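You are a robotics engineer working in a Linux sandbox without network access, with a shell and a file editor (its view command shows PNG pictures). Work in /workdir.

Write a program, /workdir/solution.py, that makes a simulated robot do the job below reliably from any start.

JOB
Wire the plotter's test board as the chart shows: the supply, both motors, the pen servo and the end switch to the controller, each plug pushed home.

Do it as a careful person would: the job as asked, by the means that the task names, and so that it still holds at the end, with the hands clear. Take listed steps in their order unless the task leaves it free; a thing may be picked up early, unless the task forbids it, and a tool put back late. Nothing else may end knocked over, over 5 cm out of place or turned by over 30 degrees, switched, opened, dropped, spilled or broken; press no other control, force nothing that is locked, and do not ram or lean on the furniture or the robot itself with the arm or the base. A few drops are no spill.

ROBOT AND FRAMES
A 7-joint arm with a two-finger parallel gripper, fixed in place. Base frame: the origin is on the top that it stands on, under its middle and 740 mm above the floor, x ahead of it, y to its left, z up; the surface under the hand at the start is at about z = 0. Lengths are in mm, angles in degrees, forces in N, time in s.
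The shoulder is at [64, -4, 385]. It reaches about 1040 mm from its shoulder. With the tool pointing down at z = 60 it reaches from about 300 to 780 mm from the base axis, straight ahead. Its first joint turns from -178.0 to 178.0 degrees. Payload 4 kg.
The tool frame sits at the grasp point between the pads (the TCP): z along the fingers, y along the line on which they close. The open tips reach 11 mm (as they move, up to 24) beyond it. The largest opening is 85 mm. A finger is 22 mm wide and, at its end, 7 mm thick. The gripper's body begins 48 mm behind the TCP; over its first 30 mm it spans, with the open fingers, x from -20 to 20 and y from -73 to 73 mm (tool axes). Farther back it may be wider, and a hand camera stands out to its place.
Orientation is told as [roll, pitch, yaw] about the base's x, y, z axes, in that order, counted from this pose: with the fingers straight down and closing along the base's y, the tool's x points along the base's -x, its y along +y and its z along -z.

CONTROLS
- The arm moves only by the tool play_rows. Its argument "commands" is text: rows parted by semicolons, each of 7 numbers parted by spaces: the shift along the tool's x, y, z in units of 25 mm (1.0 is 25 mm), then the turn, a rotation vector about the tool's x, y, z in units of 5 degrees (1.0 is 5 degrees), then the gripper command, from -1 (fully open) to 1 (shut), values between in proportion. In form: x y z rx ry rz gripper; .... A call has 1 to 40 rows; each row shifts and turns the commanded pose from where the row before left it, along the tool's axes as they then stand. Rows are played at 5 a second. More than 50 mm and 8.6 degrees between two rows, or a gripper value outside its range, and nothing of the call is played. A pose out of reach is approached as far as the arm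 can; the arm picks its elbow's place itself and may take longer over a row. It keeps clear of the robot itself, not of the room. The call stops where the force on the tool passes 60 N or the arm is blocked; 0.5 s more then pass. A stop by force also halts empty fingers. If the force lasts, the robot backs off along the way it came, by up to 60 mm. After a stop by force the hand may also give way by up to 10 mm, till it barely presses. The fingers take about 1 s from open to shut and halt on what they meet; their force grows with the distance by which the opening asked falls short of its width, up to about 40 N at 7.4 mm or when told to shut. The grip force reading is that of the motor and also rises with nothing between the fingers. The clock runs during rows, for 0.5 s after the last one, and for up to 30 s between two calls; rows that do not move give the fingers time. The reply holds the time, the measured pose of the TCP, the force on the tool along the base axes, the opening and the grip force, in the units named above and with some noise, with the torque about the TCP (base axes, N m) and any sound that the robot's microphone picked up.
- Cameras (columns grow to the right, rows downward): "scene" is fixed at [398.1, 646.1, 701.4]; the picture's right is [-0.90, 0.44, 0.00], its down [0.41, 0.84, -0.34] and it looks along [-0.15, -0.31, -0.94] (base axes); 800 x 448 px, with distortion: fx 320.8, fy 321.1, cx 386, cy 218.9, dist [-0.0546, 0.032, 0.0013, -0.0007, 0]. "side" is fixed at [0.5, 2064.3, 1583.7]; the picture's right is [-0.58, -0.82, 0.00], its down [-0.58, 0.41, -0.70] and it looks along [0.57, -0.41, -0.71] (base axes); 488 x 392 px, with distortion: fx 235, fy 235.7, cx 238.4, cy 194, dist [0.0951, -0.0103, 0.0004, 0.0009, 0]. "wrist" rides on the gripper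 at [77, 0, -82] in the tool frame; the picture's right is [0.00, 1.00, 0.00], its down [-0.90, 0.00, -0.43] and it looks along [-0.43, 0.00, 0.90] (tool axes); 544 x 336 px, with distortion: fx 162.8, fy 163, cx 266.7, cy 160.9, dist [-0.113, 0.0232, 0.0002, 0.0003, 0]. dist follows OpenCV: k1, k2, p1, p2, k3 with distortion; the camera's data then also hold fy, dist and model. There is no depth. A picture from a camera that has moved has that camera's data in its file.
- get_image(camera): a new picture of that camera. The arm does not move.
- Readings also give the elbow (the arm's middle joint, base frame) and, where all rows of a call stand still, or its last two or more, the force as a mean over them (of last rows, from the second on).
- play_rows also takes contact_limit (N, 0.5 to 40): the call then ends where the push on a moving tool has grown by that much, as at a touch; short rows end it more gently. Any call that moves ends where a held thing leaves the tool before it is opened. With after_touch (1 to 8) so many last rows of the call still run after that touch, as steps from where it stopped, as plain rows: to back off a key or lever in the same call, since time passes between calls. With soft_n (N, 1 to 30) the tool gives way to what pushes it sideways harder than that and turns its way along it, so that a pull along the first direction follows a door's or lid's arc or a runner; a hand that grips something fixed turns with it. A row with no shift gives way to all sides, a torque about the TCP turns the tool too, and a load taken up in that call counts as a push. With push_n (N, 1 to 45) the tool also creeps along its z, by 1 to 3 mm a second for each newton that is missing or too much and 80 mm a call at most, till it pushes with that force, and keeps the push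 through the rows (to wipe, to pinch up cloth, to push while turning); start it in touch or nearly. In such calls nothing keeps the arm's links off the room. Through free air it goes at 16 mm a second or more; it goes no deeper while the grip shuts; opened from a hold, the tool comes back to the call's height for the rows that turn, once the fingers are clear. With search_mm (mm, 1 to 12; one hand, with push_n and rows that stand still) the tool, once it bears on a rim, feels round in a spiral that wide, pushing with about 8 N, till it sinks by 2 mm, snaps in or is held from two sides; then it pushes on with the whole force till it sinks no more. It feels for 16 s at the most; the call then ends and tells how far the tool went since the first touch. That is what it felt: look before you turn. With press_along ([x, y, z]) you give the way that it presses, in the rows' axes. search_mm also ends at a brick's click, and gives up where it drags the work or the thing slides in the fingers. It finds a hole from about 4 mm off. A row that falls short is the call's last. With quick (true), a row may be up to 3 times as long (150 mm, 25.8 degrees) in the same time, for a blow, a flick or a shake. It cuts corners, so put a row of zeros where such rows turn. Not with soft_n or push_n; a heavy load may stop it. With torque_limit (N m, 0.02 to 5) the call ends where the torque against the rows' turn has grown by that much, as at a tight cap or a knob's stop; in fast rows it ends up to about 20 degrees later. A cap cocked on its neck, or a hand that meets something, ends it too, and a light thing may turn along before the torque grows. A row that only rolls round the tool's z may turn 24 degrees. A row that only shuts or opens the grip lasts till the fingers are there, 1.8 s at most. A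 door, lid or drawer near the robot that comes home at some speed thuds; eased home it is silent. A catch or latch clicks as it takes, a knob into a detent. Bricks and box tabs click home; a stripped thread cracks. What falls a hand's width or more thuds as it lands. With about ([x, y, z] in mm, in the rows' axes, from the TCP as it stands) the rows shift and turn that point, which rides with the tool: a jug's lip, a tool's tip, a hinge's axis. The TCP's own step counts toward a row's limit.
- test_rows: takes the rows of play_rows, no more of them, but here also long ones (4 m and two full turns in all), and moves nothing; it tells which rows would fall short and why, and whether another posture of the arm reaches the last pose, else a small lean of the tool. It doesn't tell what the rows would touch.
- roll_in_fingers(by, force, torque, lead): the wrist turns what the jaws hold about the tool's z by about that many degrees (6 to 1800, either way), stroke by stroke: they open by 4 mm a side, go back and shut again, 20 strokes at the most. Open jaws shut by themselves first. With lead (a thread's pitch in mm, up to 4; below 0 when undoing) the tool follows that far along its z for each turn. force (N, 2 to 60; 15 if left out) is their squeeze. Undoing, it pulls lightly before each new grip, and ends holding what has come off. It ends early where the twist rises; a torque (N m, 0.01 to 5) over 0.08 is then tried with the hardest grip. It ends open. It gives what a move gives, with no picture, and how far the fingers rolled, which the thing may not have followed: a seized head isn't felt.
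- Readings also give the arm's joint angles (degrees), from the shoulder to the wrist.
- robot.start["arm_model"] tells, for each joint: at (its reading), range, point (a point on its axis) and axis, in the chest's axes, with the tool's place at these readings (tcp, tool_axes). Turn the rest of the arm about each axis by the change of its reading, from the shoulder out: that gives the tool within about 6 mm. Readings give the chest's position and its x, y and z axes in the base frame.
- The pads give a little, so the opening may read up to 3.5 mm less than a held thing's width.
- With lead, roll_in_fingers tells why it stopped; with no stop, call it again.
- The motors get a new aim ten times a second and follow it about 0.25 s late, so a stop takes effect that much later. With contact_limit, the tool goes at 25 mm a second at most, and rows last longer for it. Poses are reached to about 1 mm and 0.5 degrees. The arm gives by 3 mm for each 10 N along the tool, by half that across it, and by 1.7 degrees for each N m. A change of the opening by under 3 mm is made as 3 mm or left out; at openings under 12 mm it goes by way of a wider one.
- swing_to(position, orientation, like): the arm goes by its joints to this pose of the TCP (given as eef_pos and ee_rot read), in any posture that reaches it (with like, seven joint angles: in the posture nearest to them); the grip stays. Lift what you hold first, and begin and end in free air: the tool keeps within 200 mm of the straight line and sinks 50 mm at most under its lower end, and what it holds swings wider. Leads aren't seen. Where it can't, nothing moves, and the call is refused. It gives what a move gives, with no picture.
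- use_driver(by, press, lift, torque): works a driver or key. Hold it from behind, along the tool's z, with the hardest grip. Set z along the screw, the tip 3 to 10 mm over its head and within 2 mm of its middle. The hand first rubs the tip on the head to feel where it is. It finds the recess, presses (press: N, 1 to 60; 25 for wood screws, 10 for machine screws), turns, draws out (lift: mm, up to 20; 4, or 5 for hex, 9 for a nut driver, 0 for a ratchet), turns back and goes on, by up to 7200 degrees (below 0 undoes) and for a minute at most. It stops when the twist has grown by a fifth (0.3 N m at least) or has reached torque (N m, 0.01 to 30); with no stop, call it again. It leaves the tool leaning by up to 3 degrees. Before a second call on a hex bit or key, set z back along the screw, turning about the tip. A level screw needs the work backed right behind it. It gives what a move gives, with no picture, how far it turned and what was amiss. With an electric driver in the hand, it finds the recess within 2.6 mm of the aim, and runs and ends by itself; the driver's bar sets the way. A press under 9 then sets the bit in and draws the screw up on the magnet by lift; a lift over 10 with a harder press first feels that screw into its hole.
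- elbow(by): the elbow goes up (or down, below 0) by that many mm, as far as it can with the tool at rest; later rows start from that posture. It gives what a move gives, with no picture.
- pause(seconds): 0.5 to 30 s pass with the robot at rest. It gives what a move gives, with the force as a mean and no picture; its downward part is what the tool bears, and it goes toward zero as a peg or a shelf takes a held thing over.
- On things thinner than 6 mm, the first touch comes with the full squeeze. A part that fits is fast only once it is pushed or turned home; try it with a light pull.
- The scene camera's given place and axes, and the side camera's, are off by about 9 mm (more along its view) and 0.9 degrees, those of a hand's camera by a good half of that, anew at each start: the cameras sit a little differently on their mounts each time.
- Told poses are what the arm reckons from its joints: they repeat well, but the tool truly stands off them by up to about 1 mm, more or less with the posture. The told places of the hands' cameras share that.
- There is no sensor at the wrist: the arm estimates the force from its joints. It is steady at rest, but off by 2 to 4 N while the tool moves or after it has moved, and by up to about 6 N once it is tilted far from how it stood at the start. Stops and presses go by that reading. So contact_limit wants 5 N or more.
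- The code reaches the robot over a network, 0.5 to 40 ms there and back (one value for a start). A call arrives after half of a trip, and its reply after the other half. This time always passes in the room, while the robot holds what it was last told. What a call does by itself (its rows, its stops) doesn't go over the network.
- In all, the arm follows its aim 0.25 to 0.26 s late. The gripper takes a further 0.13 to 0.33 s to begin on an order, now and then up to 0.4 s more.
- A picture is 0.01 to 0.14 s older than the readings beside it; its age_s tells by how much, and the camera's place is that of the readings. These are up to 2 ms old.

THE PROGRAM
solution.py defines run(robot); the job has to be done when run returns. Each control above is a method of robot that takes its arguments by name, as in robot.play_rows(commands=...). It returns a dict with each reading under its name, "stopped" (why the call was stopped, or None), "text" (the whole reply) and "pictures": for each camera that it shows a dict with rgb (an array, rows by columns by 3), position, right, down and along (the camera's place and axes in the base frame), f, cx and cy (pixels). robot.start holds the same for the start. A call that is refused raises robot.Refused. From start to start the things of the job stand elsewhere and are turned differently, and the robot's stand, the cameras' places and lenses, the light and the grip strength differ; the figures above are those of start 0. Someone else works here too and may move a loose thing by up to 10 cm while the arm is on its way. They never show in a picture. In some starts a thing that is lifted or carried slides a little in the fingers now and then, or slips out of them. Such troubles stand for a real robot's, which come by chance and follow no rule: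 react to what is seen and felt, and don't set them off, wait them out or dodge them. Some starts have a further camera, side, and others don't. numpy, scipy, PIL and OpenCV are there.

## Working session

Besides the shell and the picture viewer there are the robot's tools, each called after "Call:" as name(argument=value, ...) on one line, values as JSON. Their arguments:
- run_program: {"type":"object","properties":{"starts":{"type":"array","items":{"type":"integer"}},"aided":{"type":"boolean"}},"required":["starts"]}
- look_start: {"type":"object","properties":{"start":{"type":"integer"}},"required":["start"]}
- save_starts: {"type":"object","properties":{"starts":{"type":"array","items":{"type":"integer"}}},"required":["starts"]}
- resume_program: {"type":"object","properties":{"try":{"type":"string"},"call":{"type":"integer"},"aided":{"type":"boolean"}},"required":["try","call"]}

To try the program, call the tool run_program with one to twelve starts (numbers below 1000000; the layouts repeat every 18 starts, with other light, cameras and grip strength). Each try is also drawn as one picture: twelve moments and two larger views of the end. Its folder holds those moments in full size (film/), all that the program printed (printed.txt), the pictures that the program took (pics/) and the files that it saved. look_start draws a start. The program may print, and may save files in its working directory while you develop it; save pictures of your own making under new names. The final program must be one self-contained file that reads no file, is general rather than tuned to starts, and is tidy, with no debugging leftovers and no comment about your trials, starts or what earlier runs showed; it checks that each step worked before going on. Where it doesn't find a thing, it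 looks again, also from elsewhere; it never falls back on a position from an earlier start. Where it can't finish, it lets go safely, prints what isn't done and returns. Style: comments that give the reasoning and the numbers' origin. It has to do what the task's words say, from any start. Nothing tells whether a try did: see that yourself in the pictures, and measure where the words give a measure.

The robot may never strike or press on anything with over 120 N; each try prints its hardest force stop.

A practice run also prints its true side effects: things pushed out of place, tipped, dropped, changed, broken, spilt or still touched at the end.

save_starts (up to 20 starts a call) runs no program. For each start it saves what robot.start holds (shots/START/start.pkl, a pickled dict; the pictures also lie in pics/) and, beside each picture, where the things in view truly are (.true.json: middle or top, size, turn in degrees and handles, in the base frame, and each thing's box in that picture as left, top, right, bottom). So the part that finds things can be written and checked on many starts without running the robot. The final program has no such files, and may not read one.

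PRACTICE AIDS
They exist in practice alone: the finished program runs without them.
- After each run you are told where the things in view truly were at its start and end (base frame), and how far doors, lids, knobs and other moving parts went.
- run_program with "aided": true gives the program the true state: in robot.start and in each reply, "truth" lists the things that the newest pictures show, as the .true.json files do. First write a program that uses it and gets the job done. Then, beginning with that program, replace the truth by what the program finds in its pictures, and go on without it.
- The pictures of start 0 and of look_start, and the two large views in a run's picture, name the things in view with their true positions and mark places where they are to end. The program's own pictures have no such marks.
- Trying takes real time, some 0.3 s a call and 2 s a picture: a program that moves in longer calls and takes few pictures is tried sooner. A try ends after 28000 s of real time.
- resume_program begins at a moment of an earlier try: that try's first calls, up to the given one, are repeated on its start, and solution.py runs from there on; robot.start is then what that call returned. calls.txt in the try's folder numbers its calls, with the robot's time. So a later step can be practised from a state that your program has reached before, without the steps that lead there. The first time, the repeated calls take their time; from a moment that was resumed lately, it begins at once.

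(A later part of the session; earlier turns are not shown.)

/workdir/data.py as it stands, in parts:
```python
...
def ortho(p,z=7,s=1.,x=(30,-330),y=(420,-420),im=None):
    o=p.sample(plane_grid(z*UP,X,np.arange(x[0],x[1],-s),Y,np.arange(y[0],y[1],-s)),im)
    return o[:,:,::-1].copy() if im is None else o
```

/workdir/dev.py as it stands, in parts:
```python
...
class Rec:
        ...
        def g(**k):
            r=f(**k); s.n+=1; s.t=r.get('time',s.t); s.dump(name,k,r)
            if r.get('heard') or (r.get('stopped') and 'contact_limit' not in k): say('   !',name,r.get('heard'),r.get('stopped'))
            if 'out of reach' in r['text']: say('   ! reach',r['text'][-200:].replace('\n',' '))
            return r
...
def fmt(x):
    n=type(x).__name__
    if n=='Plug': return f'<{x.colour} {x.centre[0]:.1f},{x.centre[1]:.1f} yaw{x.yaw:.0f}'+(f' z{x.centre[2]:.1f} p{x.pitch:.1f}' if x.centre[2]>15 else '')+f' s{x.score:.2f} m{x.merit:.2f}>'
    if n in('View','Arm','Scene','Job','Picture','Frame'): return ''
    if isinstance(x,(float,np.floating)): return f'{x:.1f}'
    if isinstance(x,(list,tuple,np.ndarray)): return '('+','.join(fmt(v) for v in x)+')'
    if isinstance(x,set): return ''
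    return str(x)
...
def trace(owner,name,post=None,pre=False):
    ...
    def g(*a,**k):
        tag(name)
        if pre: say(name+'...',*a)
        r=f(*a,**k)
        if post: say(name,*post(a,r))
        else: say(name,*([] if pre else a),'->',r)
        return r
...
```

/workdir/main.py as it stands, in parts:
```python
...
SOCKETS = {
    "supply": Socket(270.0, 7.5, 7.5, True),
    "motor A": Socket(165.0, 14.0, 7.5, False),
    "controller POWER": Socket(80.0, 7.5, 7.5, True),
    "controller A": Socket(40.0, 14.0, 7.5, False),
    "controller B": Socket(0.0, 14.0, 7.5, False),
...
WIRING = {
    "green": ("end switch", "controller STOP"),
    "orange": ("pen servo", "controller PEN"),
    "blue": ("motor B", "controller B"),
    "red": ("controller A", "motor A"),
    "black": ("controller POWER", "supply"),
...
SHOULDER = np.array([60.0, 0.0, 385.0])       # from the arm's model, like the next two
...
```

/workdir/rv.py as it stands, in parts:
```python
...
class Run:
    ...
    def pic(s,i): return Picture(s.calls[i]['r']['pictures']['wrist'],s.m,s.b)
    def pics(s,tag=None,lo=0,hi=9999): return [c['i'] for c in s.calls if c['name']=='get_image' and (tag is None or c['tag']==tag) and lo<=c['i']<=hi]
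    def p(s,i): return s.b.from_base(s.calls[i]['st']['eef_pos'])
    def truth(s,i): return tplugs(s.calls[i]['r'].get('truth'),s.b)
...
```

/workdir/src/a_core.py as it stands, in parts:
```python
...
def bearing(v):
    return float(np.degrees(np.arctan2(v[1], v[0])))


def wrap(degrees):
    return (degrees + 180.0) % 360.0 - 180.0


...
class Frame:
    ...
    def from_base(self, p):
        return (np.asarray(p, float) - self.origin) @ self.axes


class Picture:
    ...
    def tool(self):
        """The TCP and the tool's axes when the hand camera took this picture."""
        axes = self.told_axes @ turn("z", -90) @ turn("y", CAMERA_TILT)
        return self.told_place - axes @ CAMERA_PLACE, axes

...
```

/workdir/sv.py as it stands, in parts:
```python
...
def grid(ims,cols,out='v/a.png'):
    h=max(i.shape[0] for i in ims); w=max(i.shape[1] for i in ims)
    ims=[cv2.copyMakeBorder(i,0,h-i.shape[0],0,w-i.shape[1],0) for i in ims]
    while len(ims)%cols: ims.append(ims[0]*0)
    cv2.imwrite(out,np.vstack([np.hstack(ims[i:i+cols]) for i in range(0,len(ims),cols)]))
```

```bash
cd /workdir && cat dev.py rv.py data.py exp.py summ.py build.py ed.py solution_dev.py; cat solution.py
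```

```text
"development wrapper: records every call and reply, and traces the program's functions"
import pickle,numpy as np,time,functools
R=None
class Rec:
    def __init__(s,robot):
        global R; R=s
        s._r=robot; s.Refused=robot.Refused; s.start=robot.start; s.f=open('log.pkl','wb'); s.n=0; s.t=0; s.t0=time.time(); s.dump('start',{},robot.start); s.tr=open('trace.txt','w')
    def dump(s,name,k,r):
        r=dict(r); r['pictures']={c:dict(p) for c,p in (r.get('pictures') or {}).items()}; r['real']=time.time()-s.t0
        pickle.dump((name,k,r),s.f); s.f.flush()
    def __getattr__(s,name):
        f=getattr(s._r,name)
        def g(**k):
            r=f(**k); s.n+=1; s.t=r.get('time',s.t); s.dump(name,k,r)
            if r.get('heard') or (r.get('stopped') and 'contact_limit' not in k): say('   !',name,r.get('heard'),r.get('stopped'))
            if 'out of reach' in r['text']: say('   ! reach',r['text'][-200:].replace('\n',' '))
            return r
        return g
def say(*a):
    R.tr.write(f'[{R.n} {R.t:.0f}s] '+' '.join(fmt(x) for x in a)+'\n'); R.tr.flush()
def fmt(x):
    n=type(x).__name__
    if n=='Plug': return f'<{x.colour} {x.centre[0]:.1f},{x.centre[1]:.1f} yaw{x.yaw:.0f}'+(f' z{x.centre[2]:.1f} p{x.pitch:.1f}' if x.centre[2]>15 else '')+f' s{x.score:.2f} m{x.merit:.2f}>'
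    if n in('View','Arm','Scene','Job','Picture','Frame'): return ''
    if isinstance(x,(float,np.floating)): return f'{x:.1f}'
    if isinstance(x,(list,tuple,np.ndarray)): return '('+','.join(fmt(v) for v in x)+')'
    if isinstance(x,set): return ''
    return str(x)
def tag(name,**k):
    pickle.dump(('tag',dict(name=name,**k),{}),R.f); R.f.flush()
def trace(owner,name,post=None,pre=False):
    f=getattr(owner,name)
    @functools.wraps(f)
    def g(*a,**k):
        tag(name)
        if pre: say(name+'...',*a)
        r=f(*a,**k)
        if post: say(name,*post(a,r))
        else: say(name,*([] if pre else a),'->',r)
        return r
    setattr(owner,name,g)
def load(run):
    out=[]
    with open(f'{run}/log.pkl','rb') as f:
        while True:
            try: out.append(pickle.load(f))
            except (EOFError,pickle.UnpicklingError): return out
def hook(M):
    def cal(a,r):
        if r is not None: tag('cal',o=r.origin,y=r.yaw,m=a[0].mount)
        return (r and r.origin,r and r.yaw,a[0].mount)
    trace(M,'locate_board',cal)
    trace(M.Scene,'__init__',lambda a,r:[p for v in a[0].plugs.values() for p in v])
    trace(M.Job,'order',lambda a,r:[r]); trace(M.Job,'choose',lambda a,r:[r]); trace(M.Job,'spot_for',lambda a,r:[r]); trace(M.Job,'act',lambda a,r:[r])
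    trace(M,'hover_over',lambda a,r:[a[2],r[1]]); trace(M,'touch_down',lambda a,r:[r])
    trace(M,'pick',lambda a,r:[a[3],r,'w',a[0].width]); trace(M,'put_down',lambda a,r:[r])
    trace(M.Job,'seated_plugs',lambda a,r:[[(p.centre[0]+13,p.score*10) for p in r.values()]]); trace(M,'push_again',lambda a,r:[a[2]]); trace(M.Job,'free_hand',lambda a,r:[]); trace(M.Scene,'search',lambda a,r:[a[0].lacks(a[2])]); trace(M,'fit_raised',lambda a,r:[r,'shift',r.centre-a[1].centre]); trace(M,'push',lambda a,r:[r,'x',(a[0].p-a[1]),'F',a[0].force]); trace(M,'rock',lambda a,r:[a[0].attitude[1]-a[2][1]]); trace(M,'insert',lambda a,r:[a[2],r])
import dev,numpy as np,cv2,sys
from main import *
from sv import grid
from data import tplugs,ortho
class Run:
    def __init__(s,run):
        run=run if '/' in run else 'runs/'+run
        L=dev.load(run); s.calls=[]; tag=None; st=None
        cal=next(k for n,k,r in L if n=='tag' and k['name']=='cal'); s.b=Frame(cal['o'],cal['y']); s.m=cal['m']
        for n,k,r in L:
            if n=='tag': tag=k['name']; continue
            if 'eef_pos' in r: st=r
            s.calls.append(dict(i=len(s.calls),name=n,k=k,r=r,st=st,tag=tag))
    def pic(s,i): return Picture(s.calls[i]['r']['pictures']['wrist'],s.m,s.b)
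    def pics(s,tag=None,lo=0,hi=9999): return [c['i'] for c in s.calls if c['name']=='get_image' and (tag is None or c['tag']==tag) and lo<=c['i']<=hi]
    def p(s,i): return s.b.from_base(s.calls[i]['st']['eef_pos'])
    def truth(s,i): return tplugs(s.calls[i]['r'].get('truth'),s.b)
    def near(s,i):
        T=s.truth(i); return min(T,key=lambda g:norm(g.centre-s.p(i)+19*UP)) if T else None
    def log(s,lo,hi):
        for c in s.calls[lo:hi+1]:
            if c['name']=='get_image': continue
            r=c['r']; g=s.near(c['i'])
            print(c['i'],c['tag'],dev.fmt(s.p(c['i'])),dev.fmt([r['ee_rot'][0],r['ee_rot'][1],wrap(r['ee_rot'][2]-s.b.yaw)]),'F',dev.fmt(np.array(r.get('mean force',r['force']))@s.b.axes),r['gripper_width'],g and (dev.fmt(g.centre),g.t['tilt'],g.t['foot_top_z'],round(g.yaw)),r.get('heard') or '',(r['stopped'] or '')[:30])
def show(items,cols=4,scale=1,crop=None,out='v/a.png'):
    ims=[]
    for R,i in items:
        im=R.calls[i]['r']['pictures']['wrist']['rgb'][:,:,::-1].copy()
        if crop: im=im[crop[1]:crop[3],crop[0]:crop[2]]
        im=cv2.resize(im,None,fx=scale,fy=scale,interpolation=cv2.INTER_CUBIC)
        cv2.putText(im,f"{i} {R.calls[i]['tag']}",(5,15),0,.5,(255,0,255),1); ims.append(im)
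    grid(ims,cols,out)
def scenes(R,lo=0,hi=9999,cols=4,s=1.7,out='v/a.png',every=1):
    I=R.pics('__init__',lo,hi); ims=[]
    for a,c in list(zip(I[::2],I[1::2]))[::every]:
        P=sorted([R.pic(a),R.pic(c)],key=lambda p:-p.place[1]); A,C=[ortho(p,s=s,x=(50,-330),y=(400,-400)) for p in P]; w=A.shape[1]//2
        im=np.hstack([A[:,:w],C[:,w:]]); cv2.putText(im,str(c),(5,im.shape[0]-40),0,.6,(255,0,255),2); ims.append(im)
    grid(ims,cols,out)
def overlay(p,w,colour,near,T=(),r=60,z=4):
    v=View(p,w); c=p.project(near).astype(int); F=find_plugs(v,colour,near[:2]-40,near[:2]+40)
    x0,y0=np.clip(c-r,0,[544-2*r,336-2*r]); cut=np.s_[y0:y0+2*r,x0:x0+2*r]
    a=cv2.resize(p.rgb[cut][:,:,::-1],None,fx=z,fy=z,interpolation=cv2.INTER_CUBIC); b=cv2.resize(np.dstack([(v.evidence(colour)[cut]+.5)*180]*3).clip(0,255).astype(np.uint8),None,fx=z,fy=z,interpolation=cv2.INTER_NEAREST)
    for G,col in((F,(255,0,255)),(T,(0,255,255))):
        for g in G:
            uv=((p.project(g.point([[-13,-8,6.5],[13,-8,6.5],[20,0,6.5],[13,8,6.5],[-13,8,6.5]]))-[x0,y0]+.5)*z).astype(np.int32); cv2.polylines(b,[uv],True,col,1)
    return [a,b],F
import glob,pickle,dev,numpy as np,cv2
from main import *
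from sv import grid
RUNS={int(r.split('start')[1]):r for r in sorted(glob.glob('/workdir/runs/00[67]_start*'))}
def tplugs(tr,b):
    out=[]
    if isinstance(tr,dict): tr=tr['things']
    for t in tr or []:
        if 'plug' in t['name']:
            c=t['name'].split()[0]; yaw=t['yaw']+90-b.yaw
            g=Plug(c,b.from_base(t['centre'])-NOSE[c]/2*heading(yaw),yaw); g.t=t; out.append(g)
    return out
def survey(s):
    o,y,m=pickle.load(open(RUNS[s]+'/cal.pkl','rb')); L=dev.load(RUNS[s]); b=Frame(o,y)
    im=[r for n,k,r in L if n=='get_image']
    T={}
    for n,k,r in L:
        for g in tplugs(r.get('truth'),b): T[(g.colour,tuple(g.centre.round()))]=g
    return b,[Picture(r['pictures']['wrist'],m,b) for r in im[-6:]],list(T.values())
def ortho(p,z=7,s=1.,x=(30,-330),y=(420,-420),im=None):
    o=p.sample(plane_grid(z*UP,X,np.arange(x[0],x[1],-s),Y,np.arange(y[0],y[1],-s)),im)
    return o[:,:,::-1].copy() if im is None else o
"helpers for experiments that resume an earlier try"
import sys; sys.path.insert(0,'/workdir')
import dev,numpy as np
from main import *
from data import tplugs
def begin(robot,run,yaw=0.0):
    L=dev.load('/workdir/runs/'+run); cal=next(k for n,k,r in L if n=='tag' and k['name']=='cal')
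    robot=dev.Rec(robot); dev.tag('cal',o=cal['o'],y=cal['y'],m=cal['m'])
    arm=Arm(robot) if 'gripper_width' in robot.start else None
    if arm is None:
        robot.start=robot.pause(seconds=0.5); arm=Arm(robot)
    arm.mount=cal['m']; arm.enter(Frame(cal['o'],cal['y']))
    if arm.width<20: arm.opening=0.0
    return arm
def show(arm,*a):
    T=tplugs(arm.state.get('truth'),arm.frame); g=min(T,key=lambda g:norm(g.centre-arm.p+19*UP)) if T else None
    print(*a,'p',dev.fmt(arm.p),dev.fmt(arm.attitude),'F',dev.fmt(arm.force),'w',arm.width,arm.state.get('grasp_force'),g and (dev.fmt(g.centre),g.t['tilt'],g.t['foot_top_z'],round(g.yaw)),arm.state.get('heard') or '',(arm.state.get('stopped') or '')[:40])
"one line of events per run"
import sys,re,glob
for run in sorted(sum((glob.glob(f'runs/{a}*') for a in sys.argv[1:]),[]),key=lambda r:(r[:8],int(r.split('start')[1]))):
    out=[]; cur=''
    for l in open(run+'/trace.txt'):
        m=re.match(r'\[(\d+) (\d+)s\]\s+(\S+) ?(.*)',l); n,t,f,rest=m.groups()
        if f=='choose':
            if rest.startswith('None'): out.append(f'NONE@{n}'); continue
            c=rest[2:rest.index(' ')]; name=rest.split('>,')[1].split(',')[0]; cur={'black':'K','blue':'B','green':'G','red':'R','orange':'O'}[c]+('p' if name=='None' else ''); k=0; n0=n
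        elif f=='hover_over':
            if rest.endswith('None'): cur+='[unseen]'
            elif k: cur+='h'
            k+=1; g=rest.split(')')[0][1:]
        elif f=='pick':
            if g!='0,0,0': cur+=f'({g})'
            w=rest.split(')')[0][1:].split(',')
            if float(w[1]): cur+='~'
            if ' None' in rest: cur+='[empty]'
        elif f=='push': cur+='.'
        elif f=='rock': cur+='r'
        elif f=='insert': cur+='+' if rest.endswith('True') else '[FAIL]'
        elif f=='put_down': cur+='v' if rest=='True' else '[lost]'
        elif f=='!' and 'snap' not in rest: cur+='{'+rest[10:40]+'}'
        elif f=='act': out.append(cur+('' if rest=='True' and '{' not in cur and 'r' not in cur else f'@{n0}'))
        elif f in('push_again','free_hand','tug') or f=='search' and rest!='()': out.append(f'<{f} {rest[:30]}>@{n}')
        elif f=='seated_plugs':
            v=eval(rest[:-1]+',)'); out.append(f'seat x{min(a for a,b in v)}..{max(a for a,b in v)} s{min(b for a,b in v)}')
    print(run[5:],t+'s',' '.join(out))
import glob,sys
src=''.join(open(f).read() for f in sorted(glob.glob('/workdir/src/*.py')))
open('/workdir/main.py','w').write(src)
def sub(path,old,new):
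    path='/workdir/src/'+path; s=open(path).read(); assert s.count(old)==1,(path,old[:50],s.count(old)); open(path,'w').write(s.replace(old,new))
def between(path,a,b,new):
    path='/workdir/src/'+path; s=open(path).read(); assert s.count(a)==1,(a,s.count(a)); i=s.index(a); j=s.index(b,i) if b else len(s); open(path,'w').write(s[:i]+new+s[j:])
import sys,time; sys.path.insert(0,'/workdir')
import main,dev
def run(robot):
    robot=dev.Rec(robot); dev.hook(main)
    main.run(robot)
    print('real',round(time.time()-robot.t0))
import sys,time,os; sys.path.insert(0,'/workdir')
import main,dev,cv2
from main import *
from data import tplugs
PATH=[(-65,0,400,180),(-75,0,355,180),(-110,0,320,170),(-110,30,250,110),(-60,60,170,40),(0,62,90,0)]
CASE={5:('black',1),23:('black',-1),41:('green',1),59:('green',-1),13:('black',1),31:('black',-1),49:('blue',1),67:('blue',-1),0:('orange',-1),17:('green',-1)}
def run(robot):
    k=int(os.getcwd().split('start')[-1].split('/')[0])
    robot=dev.Rec(robot); dev.hook(main)
    arm=Arm(robot); arm.enter(main.locate_board(arm)); job=Job(arm)
    colour,side=CASE[k]
    scene=Scene(arm,job.loose()); plug,mate=scene.plugs[colour][::-side]
    hold,_=job.take(plug,None); M=[-80,-420-30*side,0]
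    top=mate.point([-45,0,0]); att=arm.aim_attitude.copy(); dev.tag('hang')
    for z in (250,340,430):
        arm.move(arm.into_reach(at_height(top,z),att),att,step=15); arm.look()
    for j,(x,y,z,yaw) in enumerate(PATH):
        p=np.array(M,float)+[x,y*side,z]; att=np.array([yaw*side,0,0.]); lj=arm.last_joint(p,att); att[0]-=lj-np.clip(lj,-164,164)
        arm.move(p,att,step=15,rest=8 if j==0 else 0)
        if j==0: arm.look()
    touch_down(arm,at_height(arm.aim,26),att); let_go(arm); arm.rise_to(105); dev.tag('after')
    for y in (-440,-150,150): arm.look_from([-110,y,200],[0,0,0],85.)
```

```bash
cd /workdir && ls runs | tr '\n' ' '; ls runs/013_start18; cat sv.py
```

```text
002_start8 003_start8 004_start8 005_start8 006_start0 006_start1 006_start10 006_start15 007_start11 007_start12 007_start13 007_start14 007_start17 007_start2 007_start3 007_start4 007_start5 007_start6 007_start7 007_start9 008_start11 009_start1 009_start10 009_start11 009_start13 009_start15 009_start6 010_start6 011_start6 012_start0 012_start1 012_start11 012_start13 012_start15 012_start2 012_start3 012_start4 012_start6 012_start7 013_start10 013_start11 013_start12 013_start14 013_start17 013_start18 013_start2 013_start25 013_start33 013_start5 013_start8 013_start9 014_start11 014_start2 015_start101 015_start11 015_start29 015_start47 015_start65 015_start83 016_start0 016_start13 016_start17 016_start23 016_start31 016_start41 016_start49 016_start5 016_start59 016_start67 calls.txt
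film
film.png
log.pkl
pics
printed.txt
solution.py
trace.txt
import sys,pickle,cv2,numpy as np
def view(run,idx,scale=1,cols=3,crop=None,out='v/a.png'):
    S=pickle.load(open(f'{run}/shots.pkl','rb')); ims=[]
    for i in idx:
        im=S[i]['pic']['rgb'][:,:,::-1].copy()
        if crop: im=im[crop[1]:crop[3],crop[0]:crop[2]]
        im=cv2.resize(im,None,fx=scale,fy=scale,interpolation=cv2.INTER_CUBIC); cv2.putText(im,f"{i} {S[i]['tag']}",(5,15),0,.5,(0,0,255),1); ims.append(im)
    grid(ims,cols,out)
def grid(ims,cols,out='v/a.png'):
    h=max(i.shape[0] for i in ims); w=max(i.shape[1] for i in ims)
    ims=[cv2.copyMakeBorder(i,0,h-i.shape[0],0,w-i.shape[1],0) for i in ims]
    while len(ims)%cols: ims.append(ims[0]*0)
    cv2.imwrite(out,np.vstack([np.hstack(ims[i:i+cols]) for i in range(0,len(ims),cols)]))
```

```bash
cd /workdir && cp solution_dev.py solution.py && cat > t5.py <<'E'
from rv import *
import glob
runs={}
for r in sorted(glob.glob('runs/01[23]_start*')):
    runs.setdefault(int(r.split('start')[1])%18,r)
ims=[]
for k in sorted(runs):
    R=Run(runs[k]); I=R.pics('__init__')[:2]
    P=sorted([R.pic(i) for i in I],key=lambda p:-p.place[1]); A,C=[ortho(p,s=1.45,x=(40,-320),y=(400,-400)) for p in P]; w=A.shape[1]//2
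    im=np.hstack([A[:,:w],C[:,w:]]); sh=R.b.from_base(SHOULDER); cv2.putText(im,f'{k} sh{sh[0]:.0f},{sh[1]:.0f}',(5,im.shape[0]-10),0,.6,(255,0,255),2); ims.append(im)
grid(ims,3,'v/a.png')
E
python3 t5.py
```

```text
(no output)
```

View /workdir/v/a.png

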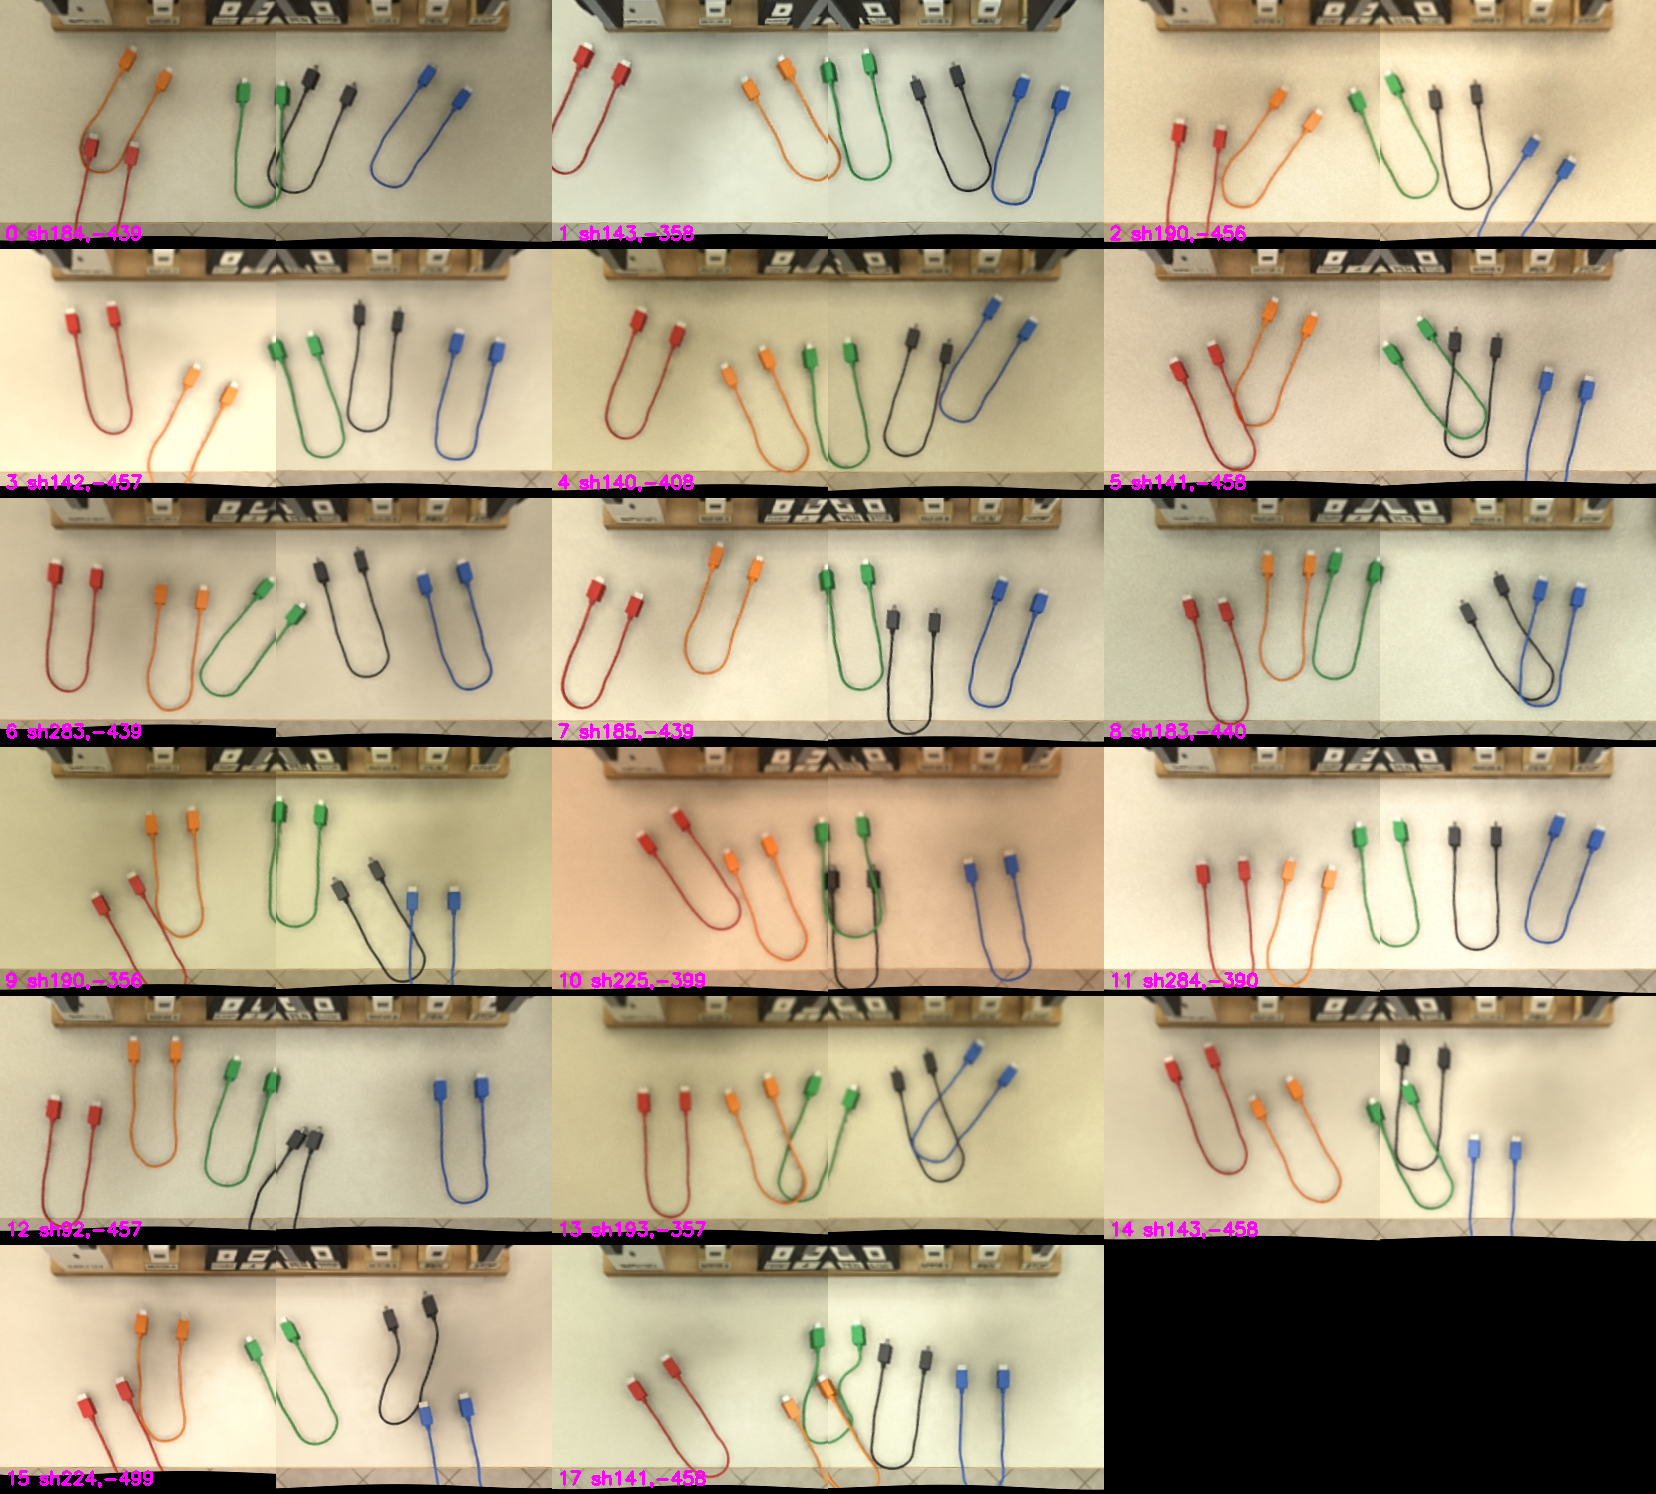

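```bash
cd /workdir && cat > t5.py <<'E'
from rv import *
CASE={5:('black',1),23:('black',-1),41:('green',1),59:('green',-1),13:('black',1),31:('black',-1),49:('blue',1),67:('blue',-1),0:('orange',-1),17:('green',-1)}
ims=[]
for k,(c,side) in CASE.items():
    R=Run(f'016_start{k}'); I=R.pics('hang')
    for i in I[-2:]:
        im=R.calls[i]['r']['pictures']['wrist']['rgb'][60:336,172:372,::-1].copy(); im=cv2.resize(im,None,fx=1.6,fy=1.6,interpolation=cv2.INTER_CUBIC)
        cv2.putText(im,f'{k} {c} {side}',(5,15),0,.6,(255,0,255),2); ims.append(im)
        p=R.pic(i); tcp,ax=p.tool()
        T=[g for g in R.truth(i) if g.colour==c]
        print(k,c,side,i,dev.fmt(tcp),[(dev.fmt((g.centre-tcp)@ax),g.t['tilt'],round(wrap(g.yaw-bearing(-ax[:,0])))) for g in T])
grid(ims[::2]+ims[1::2],5,'v/a.png')
E
python3 t5.py
```

```text
5 black 1 36 (-146.1,-159.6,430.2) [('(-2.1,0.2,21.3)', 90, 0), ('(32.3,31.5,349.1)', 12, -170)]
5 black 1 38 (-146.1,-447.9,402.1) [('(-2.2,-0.2,21.3)', 90, 0), ('(48.6,-28.7,343.2)', 8, -166)]
23 black -1 36 (-137.9,-104.7,430.4) [('(33.1,8.3,350.9)', 5, 167), ('(-2.6,-0.5,18.8)', 90, 0)]
23 black -1 38 (-142.1,-389.2,399.8) [('(66.4,30.8,339.3)', 7, 167), ('(-3.6,0.7,18.2)', 90, 0)]
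41 green 1 36 (-114.4,-92.3,430.6) [('(-2.3,-0.3,19.7)', 90, 0), ('(88.1,-5.2,337.6)', 3, -168)]
41 green 1 38 (-145.8,-449.1,402.0) [('(-1.7,0.3,20.2)', 90, 0), ('(46.3,-31.3,339.0)', 9, -162)]
59 green -1 36 (-148.0,-43.2,430.6) [('(63.8,-2.3,340.8)', 2, 171), ('(-1.1,-0.2,19.5)', 90, 0)]
59 green -1 38 (-141.9,-389.6,401.4) [('(68.2,15.1,340.2)', 5, 170), ('(-2.1,-0.1,19.3)', 90, 1)]
13 black 1 36 (-97.8,-163.0,429.4) [('(-0.9,1.0,25.1)', 135, 0), ('(80.8,-5.2,374.2)', 8, -178)]
13 black 1 38 (-141.5,-453.0,398.3) [('(-2.6,-0.7,25.1)', 139, -1), ('(33.9,-23.2,380.0)', 7, -173)]
31 black -1 36 (-127.7,-109.0,430.6) [('(81.8,7.7,337.3)', 3, 170), ('(-3.8,0.2,19.4)', 89, 0)]
31 black -1 38 (-146.6,-388.8,400.1) [('(62.6,48.2,334.3)', 12, 164), ('(-1.0,0.1,18.9)', 89, 0)]
49 blue 1 35 (-114.4,-231.9,430.5) [('(-0.3,0.6,17.6)', 90, 0), ('(89.0,-2.5,338.2)', 3, -170)]
49 blue 1 37 (-146.3,-448.4,401.7) [('(-1.9,-1.4,18.7)', 90, 0), ('(48.2,-18.8,341.9)', 7, -167)]
67 blue -1 36 (-78.1,-181.3,430.3) [('(94.4,5.5,337.8)', 4, 171), ('(-0.6,-0.3,18.0)', 90, 0)]
67 blue -1 38 (-143.7,-389.3,400.6) [('(51.7,56.1,335.2)', 13, 161), ('(-1.7,-0.6,18.3)', 90, 0)]
0 orange -1 36 (-46.6,140.8,430.6) [('(78.5,-2.0,339.0)', 1, 171), ('(-1.2,1.2,17.8)', 90, 0)]
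0 orange -1 39 (-144.4,-389.7,402.3) [('(70.0,-14.8,340.4)', 2, 173), ('(-1.2,-0.6,17.5)', 91, 0)]
17 green -1 35 (-138.2,16.9,429.8) [('(28.4,26.4,326.5)', 5, 136), ('(-2.1,-0.8,18.4)', 90, 0)]
17 green -1 37 (-144.6,-387.6,399.9) [('(59.5,11.0,328.2)', 7, 144), ('(-2.6,0.2,18.6)', 91, 1)]
```

View /workdir/v/a.png

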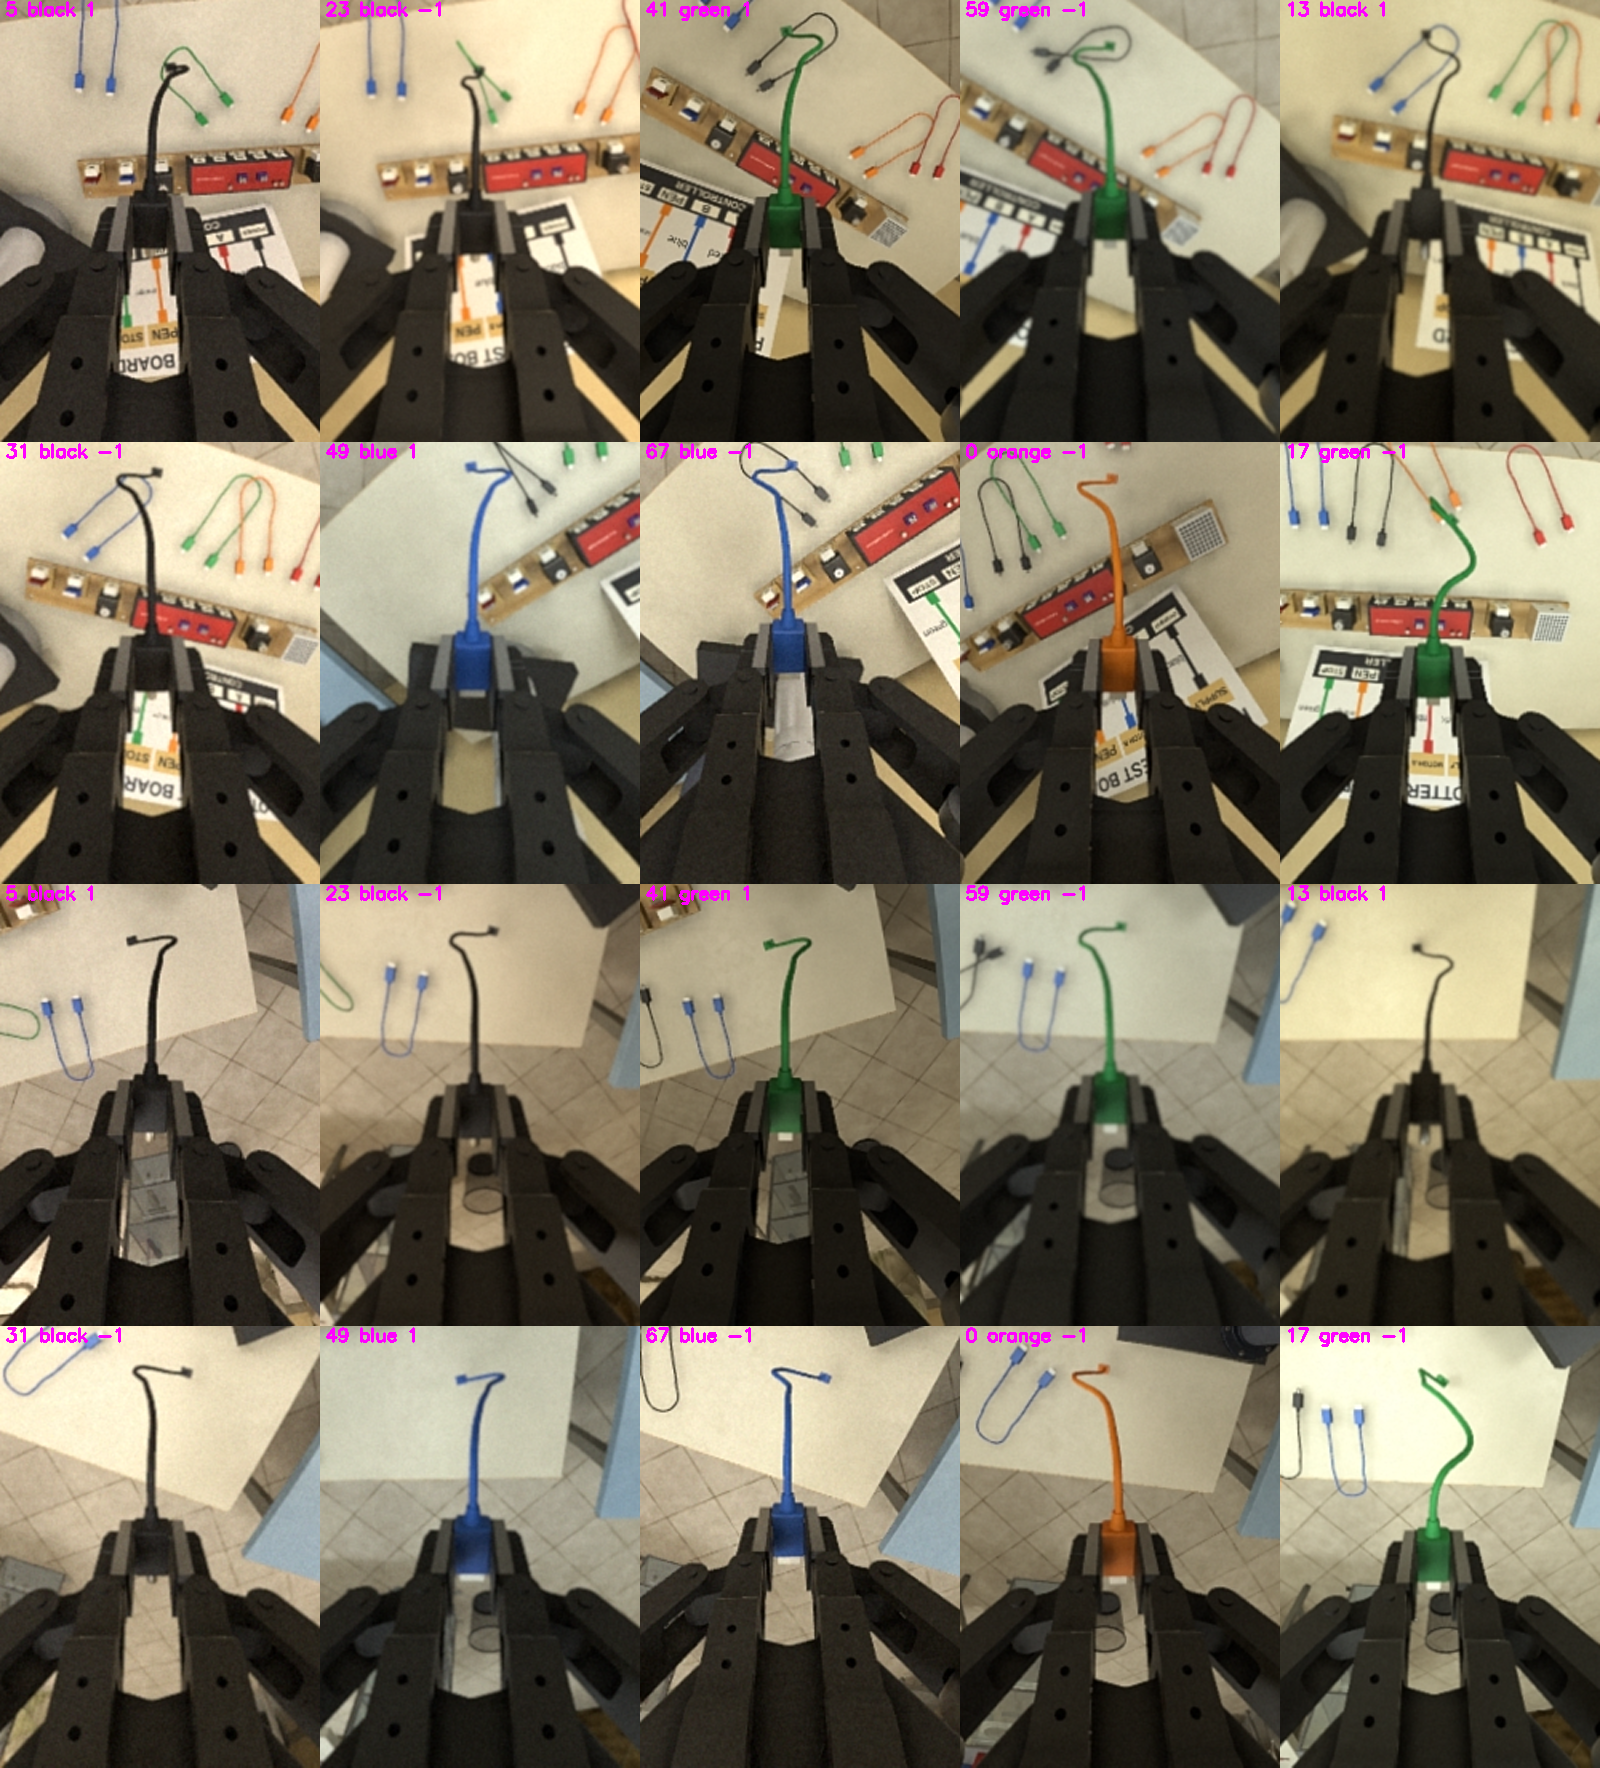

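```bash
cd /workdir && cat > t5.py <<'E'
import glob,re,numpy as np
from main import SOCKETS,WIRING
rows=[]
for run in sorted(glob.glob('runs/01[23]_start*')):
    scene=None; pend=None
    for l in open(run+'/trace.txt'):
        f=l.split('] ',1)[1]
        if f.startswith('__init__'):
            scene=[(c,float(x),float(y),float(a)) for c,x,y,a in re.findall(r'<(\w+) ([-\d.]+),([-\d.]+) yaw([-\d]+)',f)]
            if pend and pend[0]:
                _,c,name,h,m=pend; n=[p for p in scene if p[0]==c]
                if len(n)==1: rows.append((run[5:],c,name,h,m,n[0]))
            pend=None
        elif f.startswith('choose (<'):
            c,x,y,a=re.findall(r'<(\w+) ([-\d.]+),([-\d.]+) yaw([-\d]+)',f)[0]; name=f.split('>,')[1].split(',')[0]
            two=[p for p in scene if p[0]==c]
            if name!='None' and len(two)==2:
                two.sort(key=lambda p:abs(p[1]-float(x))+abs(p[2]-float(y))); pend=[False,c,name,two[0],two[1]]
        elif f.startswith('insert') and f.strip().endswith('True') and pend: pend[0]=True
out=[]
for run,c,name,h,m,n in rows:
    ys=SOCKETS[name].y; s=1 if name==WIRING[c][0] else -1
    out.append(((m[2]-ys)*s,f'{run:12s} {c:6s} s{s:2d} held x{h[1]:5.0f} d{(h[2]-ys)*s:5.0f} | mate x{m[1]:5.0f} d{(m[2]-ys)*s:5.0f} yaw{m[3]*s:4.0f} -> x{n[1]:5.0f} d{(n[2]-ys)*s:5.0f} yaw{n[3]*s:4.0f}'))
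for _,l in sorted(out): print(l)
E
python3 t5.py
```

```text
013_start8   green  s-1 held x -109 d -136 | mate x -104 d  -10 yaw  -0 -> x  -47 d   24 yaw  -2
013_start14  green  s-1 held x -127 d  -90 | mate x -114 d   -8 yaw  10 -> x  -30 d   11 yaw -24
013_start18  orange s-1 held x  -25 d -238 | mate x  -42 d    6 yaw  42 -> x  -54 d    4 yaw  15
012_start13  black  s 1 held x -217 d -190 | mate x -197 d   10 yaw  10 -> x -182 d   64 yaw  81
012_start4   green  s-1 held x -154 d  -94 | mate x -186 d   12 yaw   9 -> x -166 d   40 yaw  77
013_start9   black  s 1 held x -200 d -196 | mate x -112 d   17 yaw   2 -> x  -51 d   50 yaw   4
012_start6   black  s 1 held x -174 d -191 | mate x -111 d   23 yaw   5 -> x  -64 d   56 yaw   7
013_start2   black  s 1 held x -192 d -172 | mate x -113 d   24 yaw   0 -> x  -91 d   41 yaw   9
012_start0   black  s 1 held x -176 d -181 | mate x -112 d   25 yaw   5 -> x  -58 d   60 yaw  11
013_start12  black  s 1 held x -167 d -181 | mate x -115 d   25 yaw   3 -> x  -68 d   61 yaw  15
013_start10  black  s 1 held x -163 d -179 | mate x -112 d   26 yaw   6 -> x  -63 d   62 yaw  15
013_start14  black  s 1 held x -193 d -171 | mate x -112 d   26 yaw   0 -> x  -55 d   61 yaw   9
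012_start3   black  s 1 held x -200 d -189 | mate x -113 d   26 yaw   5 -> x  -64 d   61 yaw  13
013_start5   blue   s 1 held x -187 d -149 | mate x -174 d   30 yaw  12 -> x -162 d   78 yaw  75
013_start17  green  s-1 held x -174 d -188 | mate x -181 d   38 yaw  28 -> x -177 d   84 yaw  75
013_start18  green  s-1 held x -124 d -112 | mate x -158 d   60 yaw  26 -> x -148 d   81 yaw  60
013_start18  black  s 1 held x -167 d -164 | mate x -144 d   61 yaw  18 -> x -135 d   84 yaw  51
012_start0   green  s-1 held x -112 d -116 | mate x -144 d   75 yaw  31 -> x -148 d   96 yaw  43
013_start17  black  s 1 held x -166 d -124 | mate x -187 d   75 yaw  24 -> x -174 d   95 yaw  72
013_start18  red    s-1 held x -116 d   34 | mate x -141 d  151 yaw 117 -> x -130 d  117 yaw 134
012_start0   red    s-1 held x -165 d  139 | mate x -166 d  158 yaw   4 -> x -180 d  160 yaw  83
013_start14  blue   s-1 held x -181 d  136 | mate x -185 d  196 yaw   2 -> x -176 d  196 yaw  58
012_start15  red    s 1 held x -111 d   -0 | mate x -190 d  213 yaw  67 -> x -184 d  204 yaw  92
013_start33  red    s 1 held x -113 d    0 | mate x -189 d  214 yaw  68 -> x -184 d  204 yaw  93
013_start9   red    s 1 held x -161 d  162 | mate x -190 d  214 yaw  30 -> x -179 d  207 yaw  92
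013_start11  red    s 1 held x -139 d  157 | mate x -145 d  217 yaw   6 -> x -135 d  211 yaw  75
012_start11  red    s 1 held x -139 d  157 | mate x -144 d  217 yaw   5 -> x -134 d  211 yaw  76
013_start10  red    s 1 held x  -66 d  173 | mate x -101 d  222 yaw  36 -> x  -97 d  219 yaw  63
012_start13  red    s 1 held x -112 d  167 | mate x -115 d  227 yaw   2 -> x -108 d  212 yaw  67
013_start8   red    s 1 held x -125 d  183 | mate x -121 d  234 yaw  16 -> x -115 d  215 yaw  70
012_start15  black  s-1 held x -115 d  167 | mate x -204 d  235 yaw  55 -> x -127 d   26 yaw  84
012_start4   red    s 1 held x  -86 d  180 | mate x  -64 d  236 yaw -20 -> x  -67 d  207 yaw  55
013_start17  red    s 1 held x -138 d  187 | mate x -171 d  236 yaw  34 -> x -162 d  221 yaw  84
013_start5   red    s 1 held x -112 d  197 | mate x -137 d  252 yaw  26 -> x -130 d  219 yaw  76
013_start2   red    s 1 held x -161 d  193 | mate x -152 d  252 yaw  -9 -> x -137 d  219 yaw  78
012_start2   red    s 1 held x -162 d  193 | mate x -153 d  253 yaw  -8 -> x -139 d  219 yaw  80
013_start17  blue   s-1 held x -154 d  193 | mate x -154 d  254 yaw  -0 -> x -143 d  223 yaw  81
012_start3   red    s 1 held x  -58 d  195 | mate x  -68 d  255 yaw  11 -> x  -76 d  213 yaw  59
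013_start9   blue   s-1 held x -183 d  200 | mate x -183 d  258 yaw   2 -> x -170 d  247 yaw  78
012_start11  blue   s-1 held x -165 d   78 | mate x -151 d  260 yaw  35 -> x -158 d  240 yaw  70
013_start14  red    s 1 held x  -48 d  204 | mate x  -69 d  260 yaw  21 -> x  -76 d  216 yaw  60
012_start7   blue   s-1 held x -173 d   90 | mate x -154 d  267 yaw  32 -> x -160 d  245 yaw  73
012_start0   blue   s-1 held x  -70 d  218 | mate x -104 d  268 yaw  34 -> x -104 d  220 yaw  69
013_start18  blue   s-1 held x  -70 d  218 | mate x -104 d  268 yaw  34 -> x -108 d  227 yaw  68
013_start2   blue   s-1 held x -174 d  218 | mate x -205 d  268 yaw  33 -> x -194 d  242 yaw  92
012_start2   blue   s-1 held x -169 d  218 | mate x -206 d  269 yaw  33 -> x -195 d  240 yaw  90
012_start15  blue   s-1 held x -208 d  218 | mate x -195 d  276 yaw -12 -> x -177 d  240 yaw  83
013_start33  blue   s-1 held x -208 d  216 | mate x -195 d  276 yaw -12 -> x -170 d  182 yaw  78
013_start17  orange s 1 held x -200 d  235 | mate x -204 d  277 yaw   6 -> x -183 d  202 yaw  82
013_start5   green  s 1 held x -121 d  222 | mate x -145 d  278 yaw  21 -> x -129 d  252 yaw  82
012_start6   red    s 1 held x  -77 d  221 | mate x  -69 d  281 yaw  -5 -> x  -79 d  217 yaw  62
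013_start10  blue   s-1 held x -165 d  203 | mate x -148 d  281 yaw  -8 -> x -145 d  225 yaw  72
013_start25  blue   s-1 held x -171 d  126 | mate x -142 d  282 yaw  24 -> x -141 d  221 yaw  81
013_start12  red    s 1 held x -133 d  223 | mate x -124 d  283 yaw  -8 -> x -120 d  223 yaw  75
013_start11  blue   s-1 held x -172 d  125 | mate x -141 d  284 yaw  24 -> x -138 d  223 yaw  80
012_start4   black  s-1 held x -180 d  223 | mate x -184 d  284 yaw  -4 -> x -161 d  218 yaw  81
012_start13  blue   s-1 held x -172 d  126 | mate x -145 d  286 yaw  25 -> x -140 d  223 yaw  81
012_start6   blue   s-1 held x -159 d  218 | mate x -143 d  287 yaw   2 -> x -142 d  239 yaw  78
013_start8   blue   s-1 held x  -95 d  229 | mate x -103 d  287 yaw  14 -> x -104 d  239 yaw  70
012_start4   blue   s-1 held x  -46 d  237 | mate x  -78 d  288 yaw  32 -> x  -88 d  221 yaw  64
012_start3   blue   s-1 held x -172 d  126 | mate x -142 d  288 yaw  26 -> x -171 d  237 yaw  80
013_start9   green  s 1 held x  -58 d  231 | mate x  -54 d  290 yaw  -8 -> x  -76 d  233 yaw  63
012_start1   blue   s-1 held x -172 d  125 | mate x -148 d  290 yaw  28 -> x -144 d  224 yaw  83
012_start3   green  s 1 held x -103 d  239 | mate x -106 d  293 yaw   4 -> x -110 d  234 yaw  66
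012_start1   green  s 1 held x  -53 d  236 | mate x  -64 d  294 yaw   9 -> x  -90 d  198 yaw  50
012_start7   green  s 1 held x  -71 d  238 | mate x  -78 d  296 yaw   5 -> x -114 d  214 yaw  57
013_start12  orange s 1 held x -147 d  183 | mate x -159 d  296 yaw  27 -> x -150 d  225 yaw  75
013_start25  green  s 1 held x  -71 d  239 | mate x  -78 d  296 yaw   6 -> x -115 d  214 yaw  57
013_start25  red    s 1 held x -118 d  242 | mate x  -95 d  297 yaw -21 -> x -107 d  149 yaw  54
012_start7   red    s 1 held x -117 d  242 | mate x  -94 d  297 yaw -21 -> x -110 d  146 yaw  55
013_start12  blue   s-1 held x -154 d  255 | mate x -111 d  299 yaw -18 -> x -122 d  245 yaw  75
013_start10  green  s 1 held x  -77 d  244 | mate x  -84 d  304 yaw   3 -> x -130 d  223 yaw  75
012_start6   green  s 1 held x -130 d  267 | mate x  -92 d  314 yaw -39 -> x  -98 d  214 yaw  62
012_start1   red    s 1 held x  -68 d  261 | mate x  -42 d  315 yaw -24 -> x -103 d  132 yaw  48
012_start13  green  s 1 held x -111 d  261 | mate x  -90 d  317 yaw -20 -> x -106 d  208 yaw  58
013_start11  green  s 1 held x -135 d  209 | mate x  -91 d  324 yaw  10 -> x -103 d  184 yaw  58
012_start11  green  s 1 held x  -82 d  265 | mate x  -90 d  325 yaw   6 -> x  -98 d  158 yaw  52
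013_start2   green  s 1 held x -150 d  229 | mate x -111 d  327 yaw   6 -> x -132 d  188 yaw  69
012_start15  green  s 1 held x -131 d  209 | mate x -113 d  327 yaw  21 -> x -109 d  192 yaw  63
013_start33  green  s 1 held x -145 d  182 | mate x -113 d  328 yaw  24 -> x -117 d  233 yaw  68
012_start2   green  s 1 held x  -82 d  273 | mate x -107 d  329 yaw  26 -> x -120 d  207 yaw  67
013_start12  green  s 1 held x -143 d  182 | mate x  -97 d  331 yaw  16 -> x -134 d  258 yaw  69
012_start1   orange s 1 held x  -60 d  286 | mate x  -90 d  338 yaw  29 -> x -107 d  171 yaw  54
013_start33  black  s-1 held x -148 d  242 | mate x -200 d  343 yaw  66 -> x -175 d  158 yaw 111
012_start3   orange s 1 held x -172 d  294 | mate x -146 d  348 yaw -26 -> x -132 d  164 yaw  62
013_start11  orange s 1 held x -152 d  300 | mate x -140 d  359 yaw -12 -> x -129 d  197 yaw  60
012_start11  orange s 1 held x -153 d  300 | mate x -140 d  359 yaw -12 -> x -128 d  188 yaw  70
012_start13  orange s 1 held x  -93 d  307 | mate x -114 d  364 yaw  20 -> x -121 d  176 yaw  62
013_start10  orange s 1 held x -104 d  310 | mate x -127 d  366 yaw  22 -> x -116 d  234 yaw  68
013_start11  black  s-1 held x -112 d  172 | mate x -205 d  367 yaw  69 -> x -170 d  199 yaw  80
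012_start4   orange s 1 held x -120 d  314 | mate x -146 d  368 yaw  25 -> x -130 d  226 yaw  75
013_start2   orange s 1 held x -137 d  325 | mate x -102 d  374 yaw -36 -> x -124 d  210 yaw  54
012_start2   orange s 1 held x -137 d  326 | mate x -102 d  374 yaw -35 -> x -121 d  212 yaw  56
012_start1   black  s-1 held x -196 d  179 | mate x -217 d  375 yaw  50 -> x -191 d  200 yaw  95
013_start25  black  s-1 held x -194 d  186 | mate x -210 d  376 yaw  48 -> x -184 d  195 yaw  92
013_start8   black  s-1 held x -118 d  174 | mate x -203 d  376 yaw  69 -> x -170 d  206 yaw  87
012_start0   orange s 1 held x -187 d  170 | mate x -158 d  380 yaw  35 -> x -181 d  271 yaw  91
013_start5   orange s 1 held x  -71 d  328 | mate x  -50 d  385 yaw -22 -> x -107 d  191 yaw  58
013_start8   orange s 1 held x  -58 d  328 | mate x  -59 d  388 yaw  -2 -> x  -95 d  214 yaw  50
013_start25  orange s 1 held x  -66 d  332 | mate x  -46 d  388 yaw -18 -> x -104 d  189 yaw  60
012_start7   orange s 1 held x  -65 d  332 | mate x  -45 d  389 yaw -19 -> x -103 d  193 yaw  62
012_start6   orange s 1 held x -108 d  334 | mate x -100 d  393 yaw  -8 -> x -108 d  237 yaw  65
013_start14  orange s 1 held x  -96 d  349 | mate x -123 d  402 yaw  27 -> x -174 d  205 yaw  84
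013_start9   orange s 1 held x  -68 d  346 | mate x  -74 d  406 yaw   6 -> x -115 d  215 yaw  51
013_start33  orange s 1 held x  -84 d  361 | mate x  -75 d  420 yaw  -8 -> x -133 d  199 yaw  69
012_start15  orange s 1 held x  -83 d  361 | mate x  -76 d  420 yaw  -7 -> x -119 d  218 yaw  60
```

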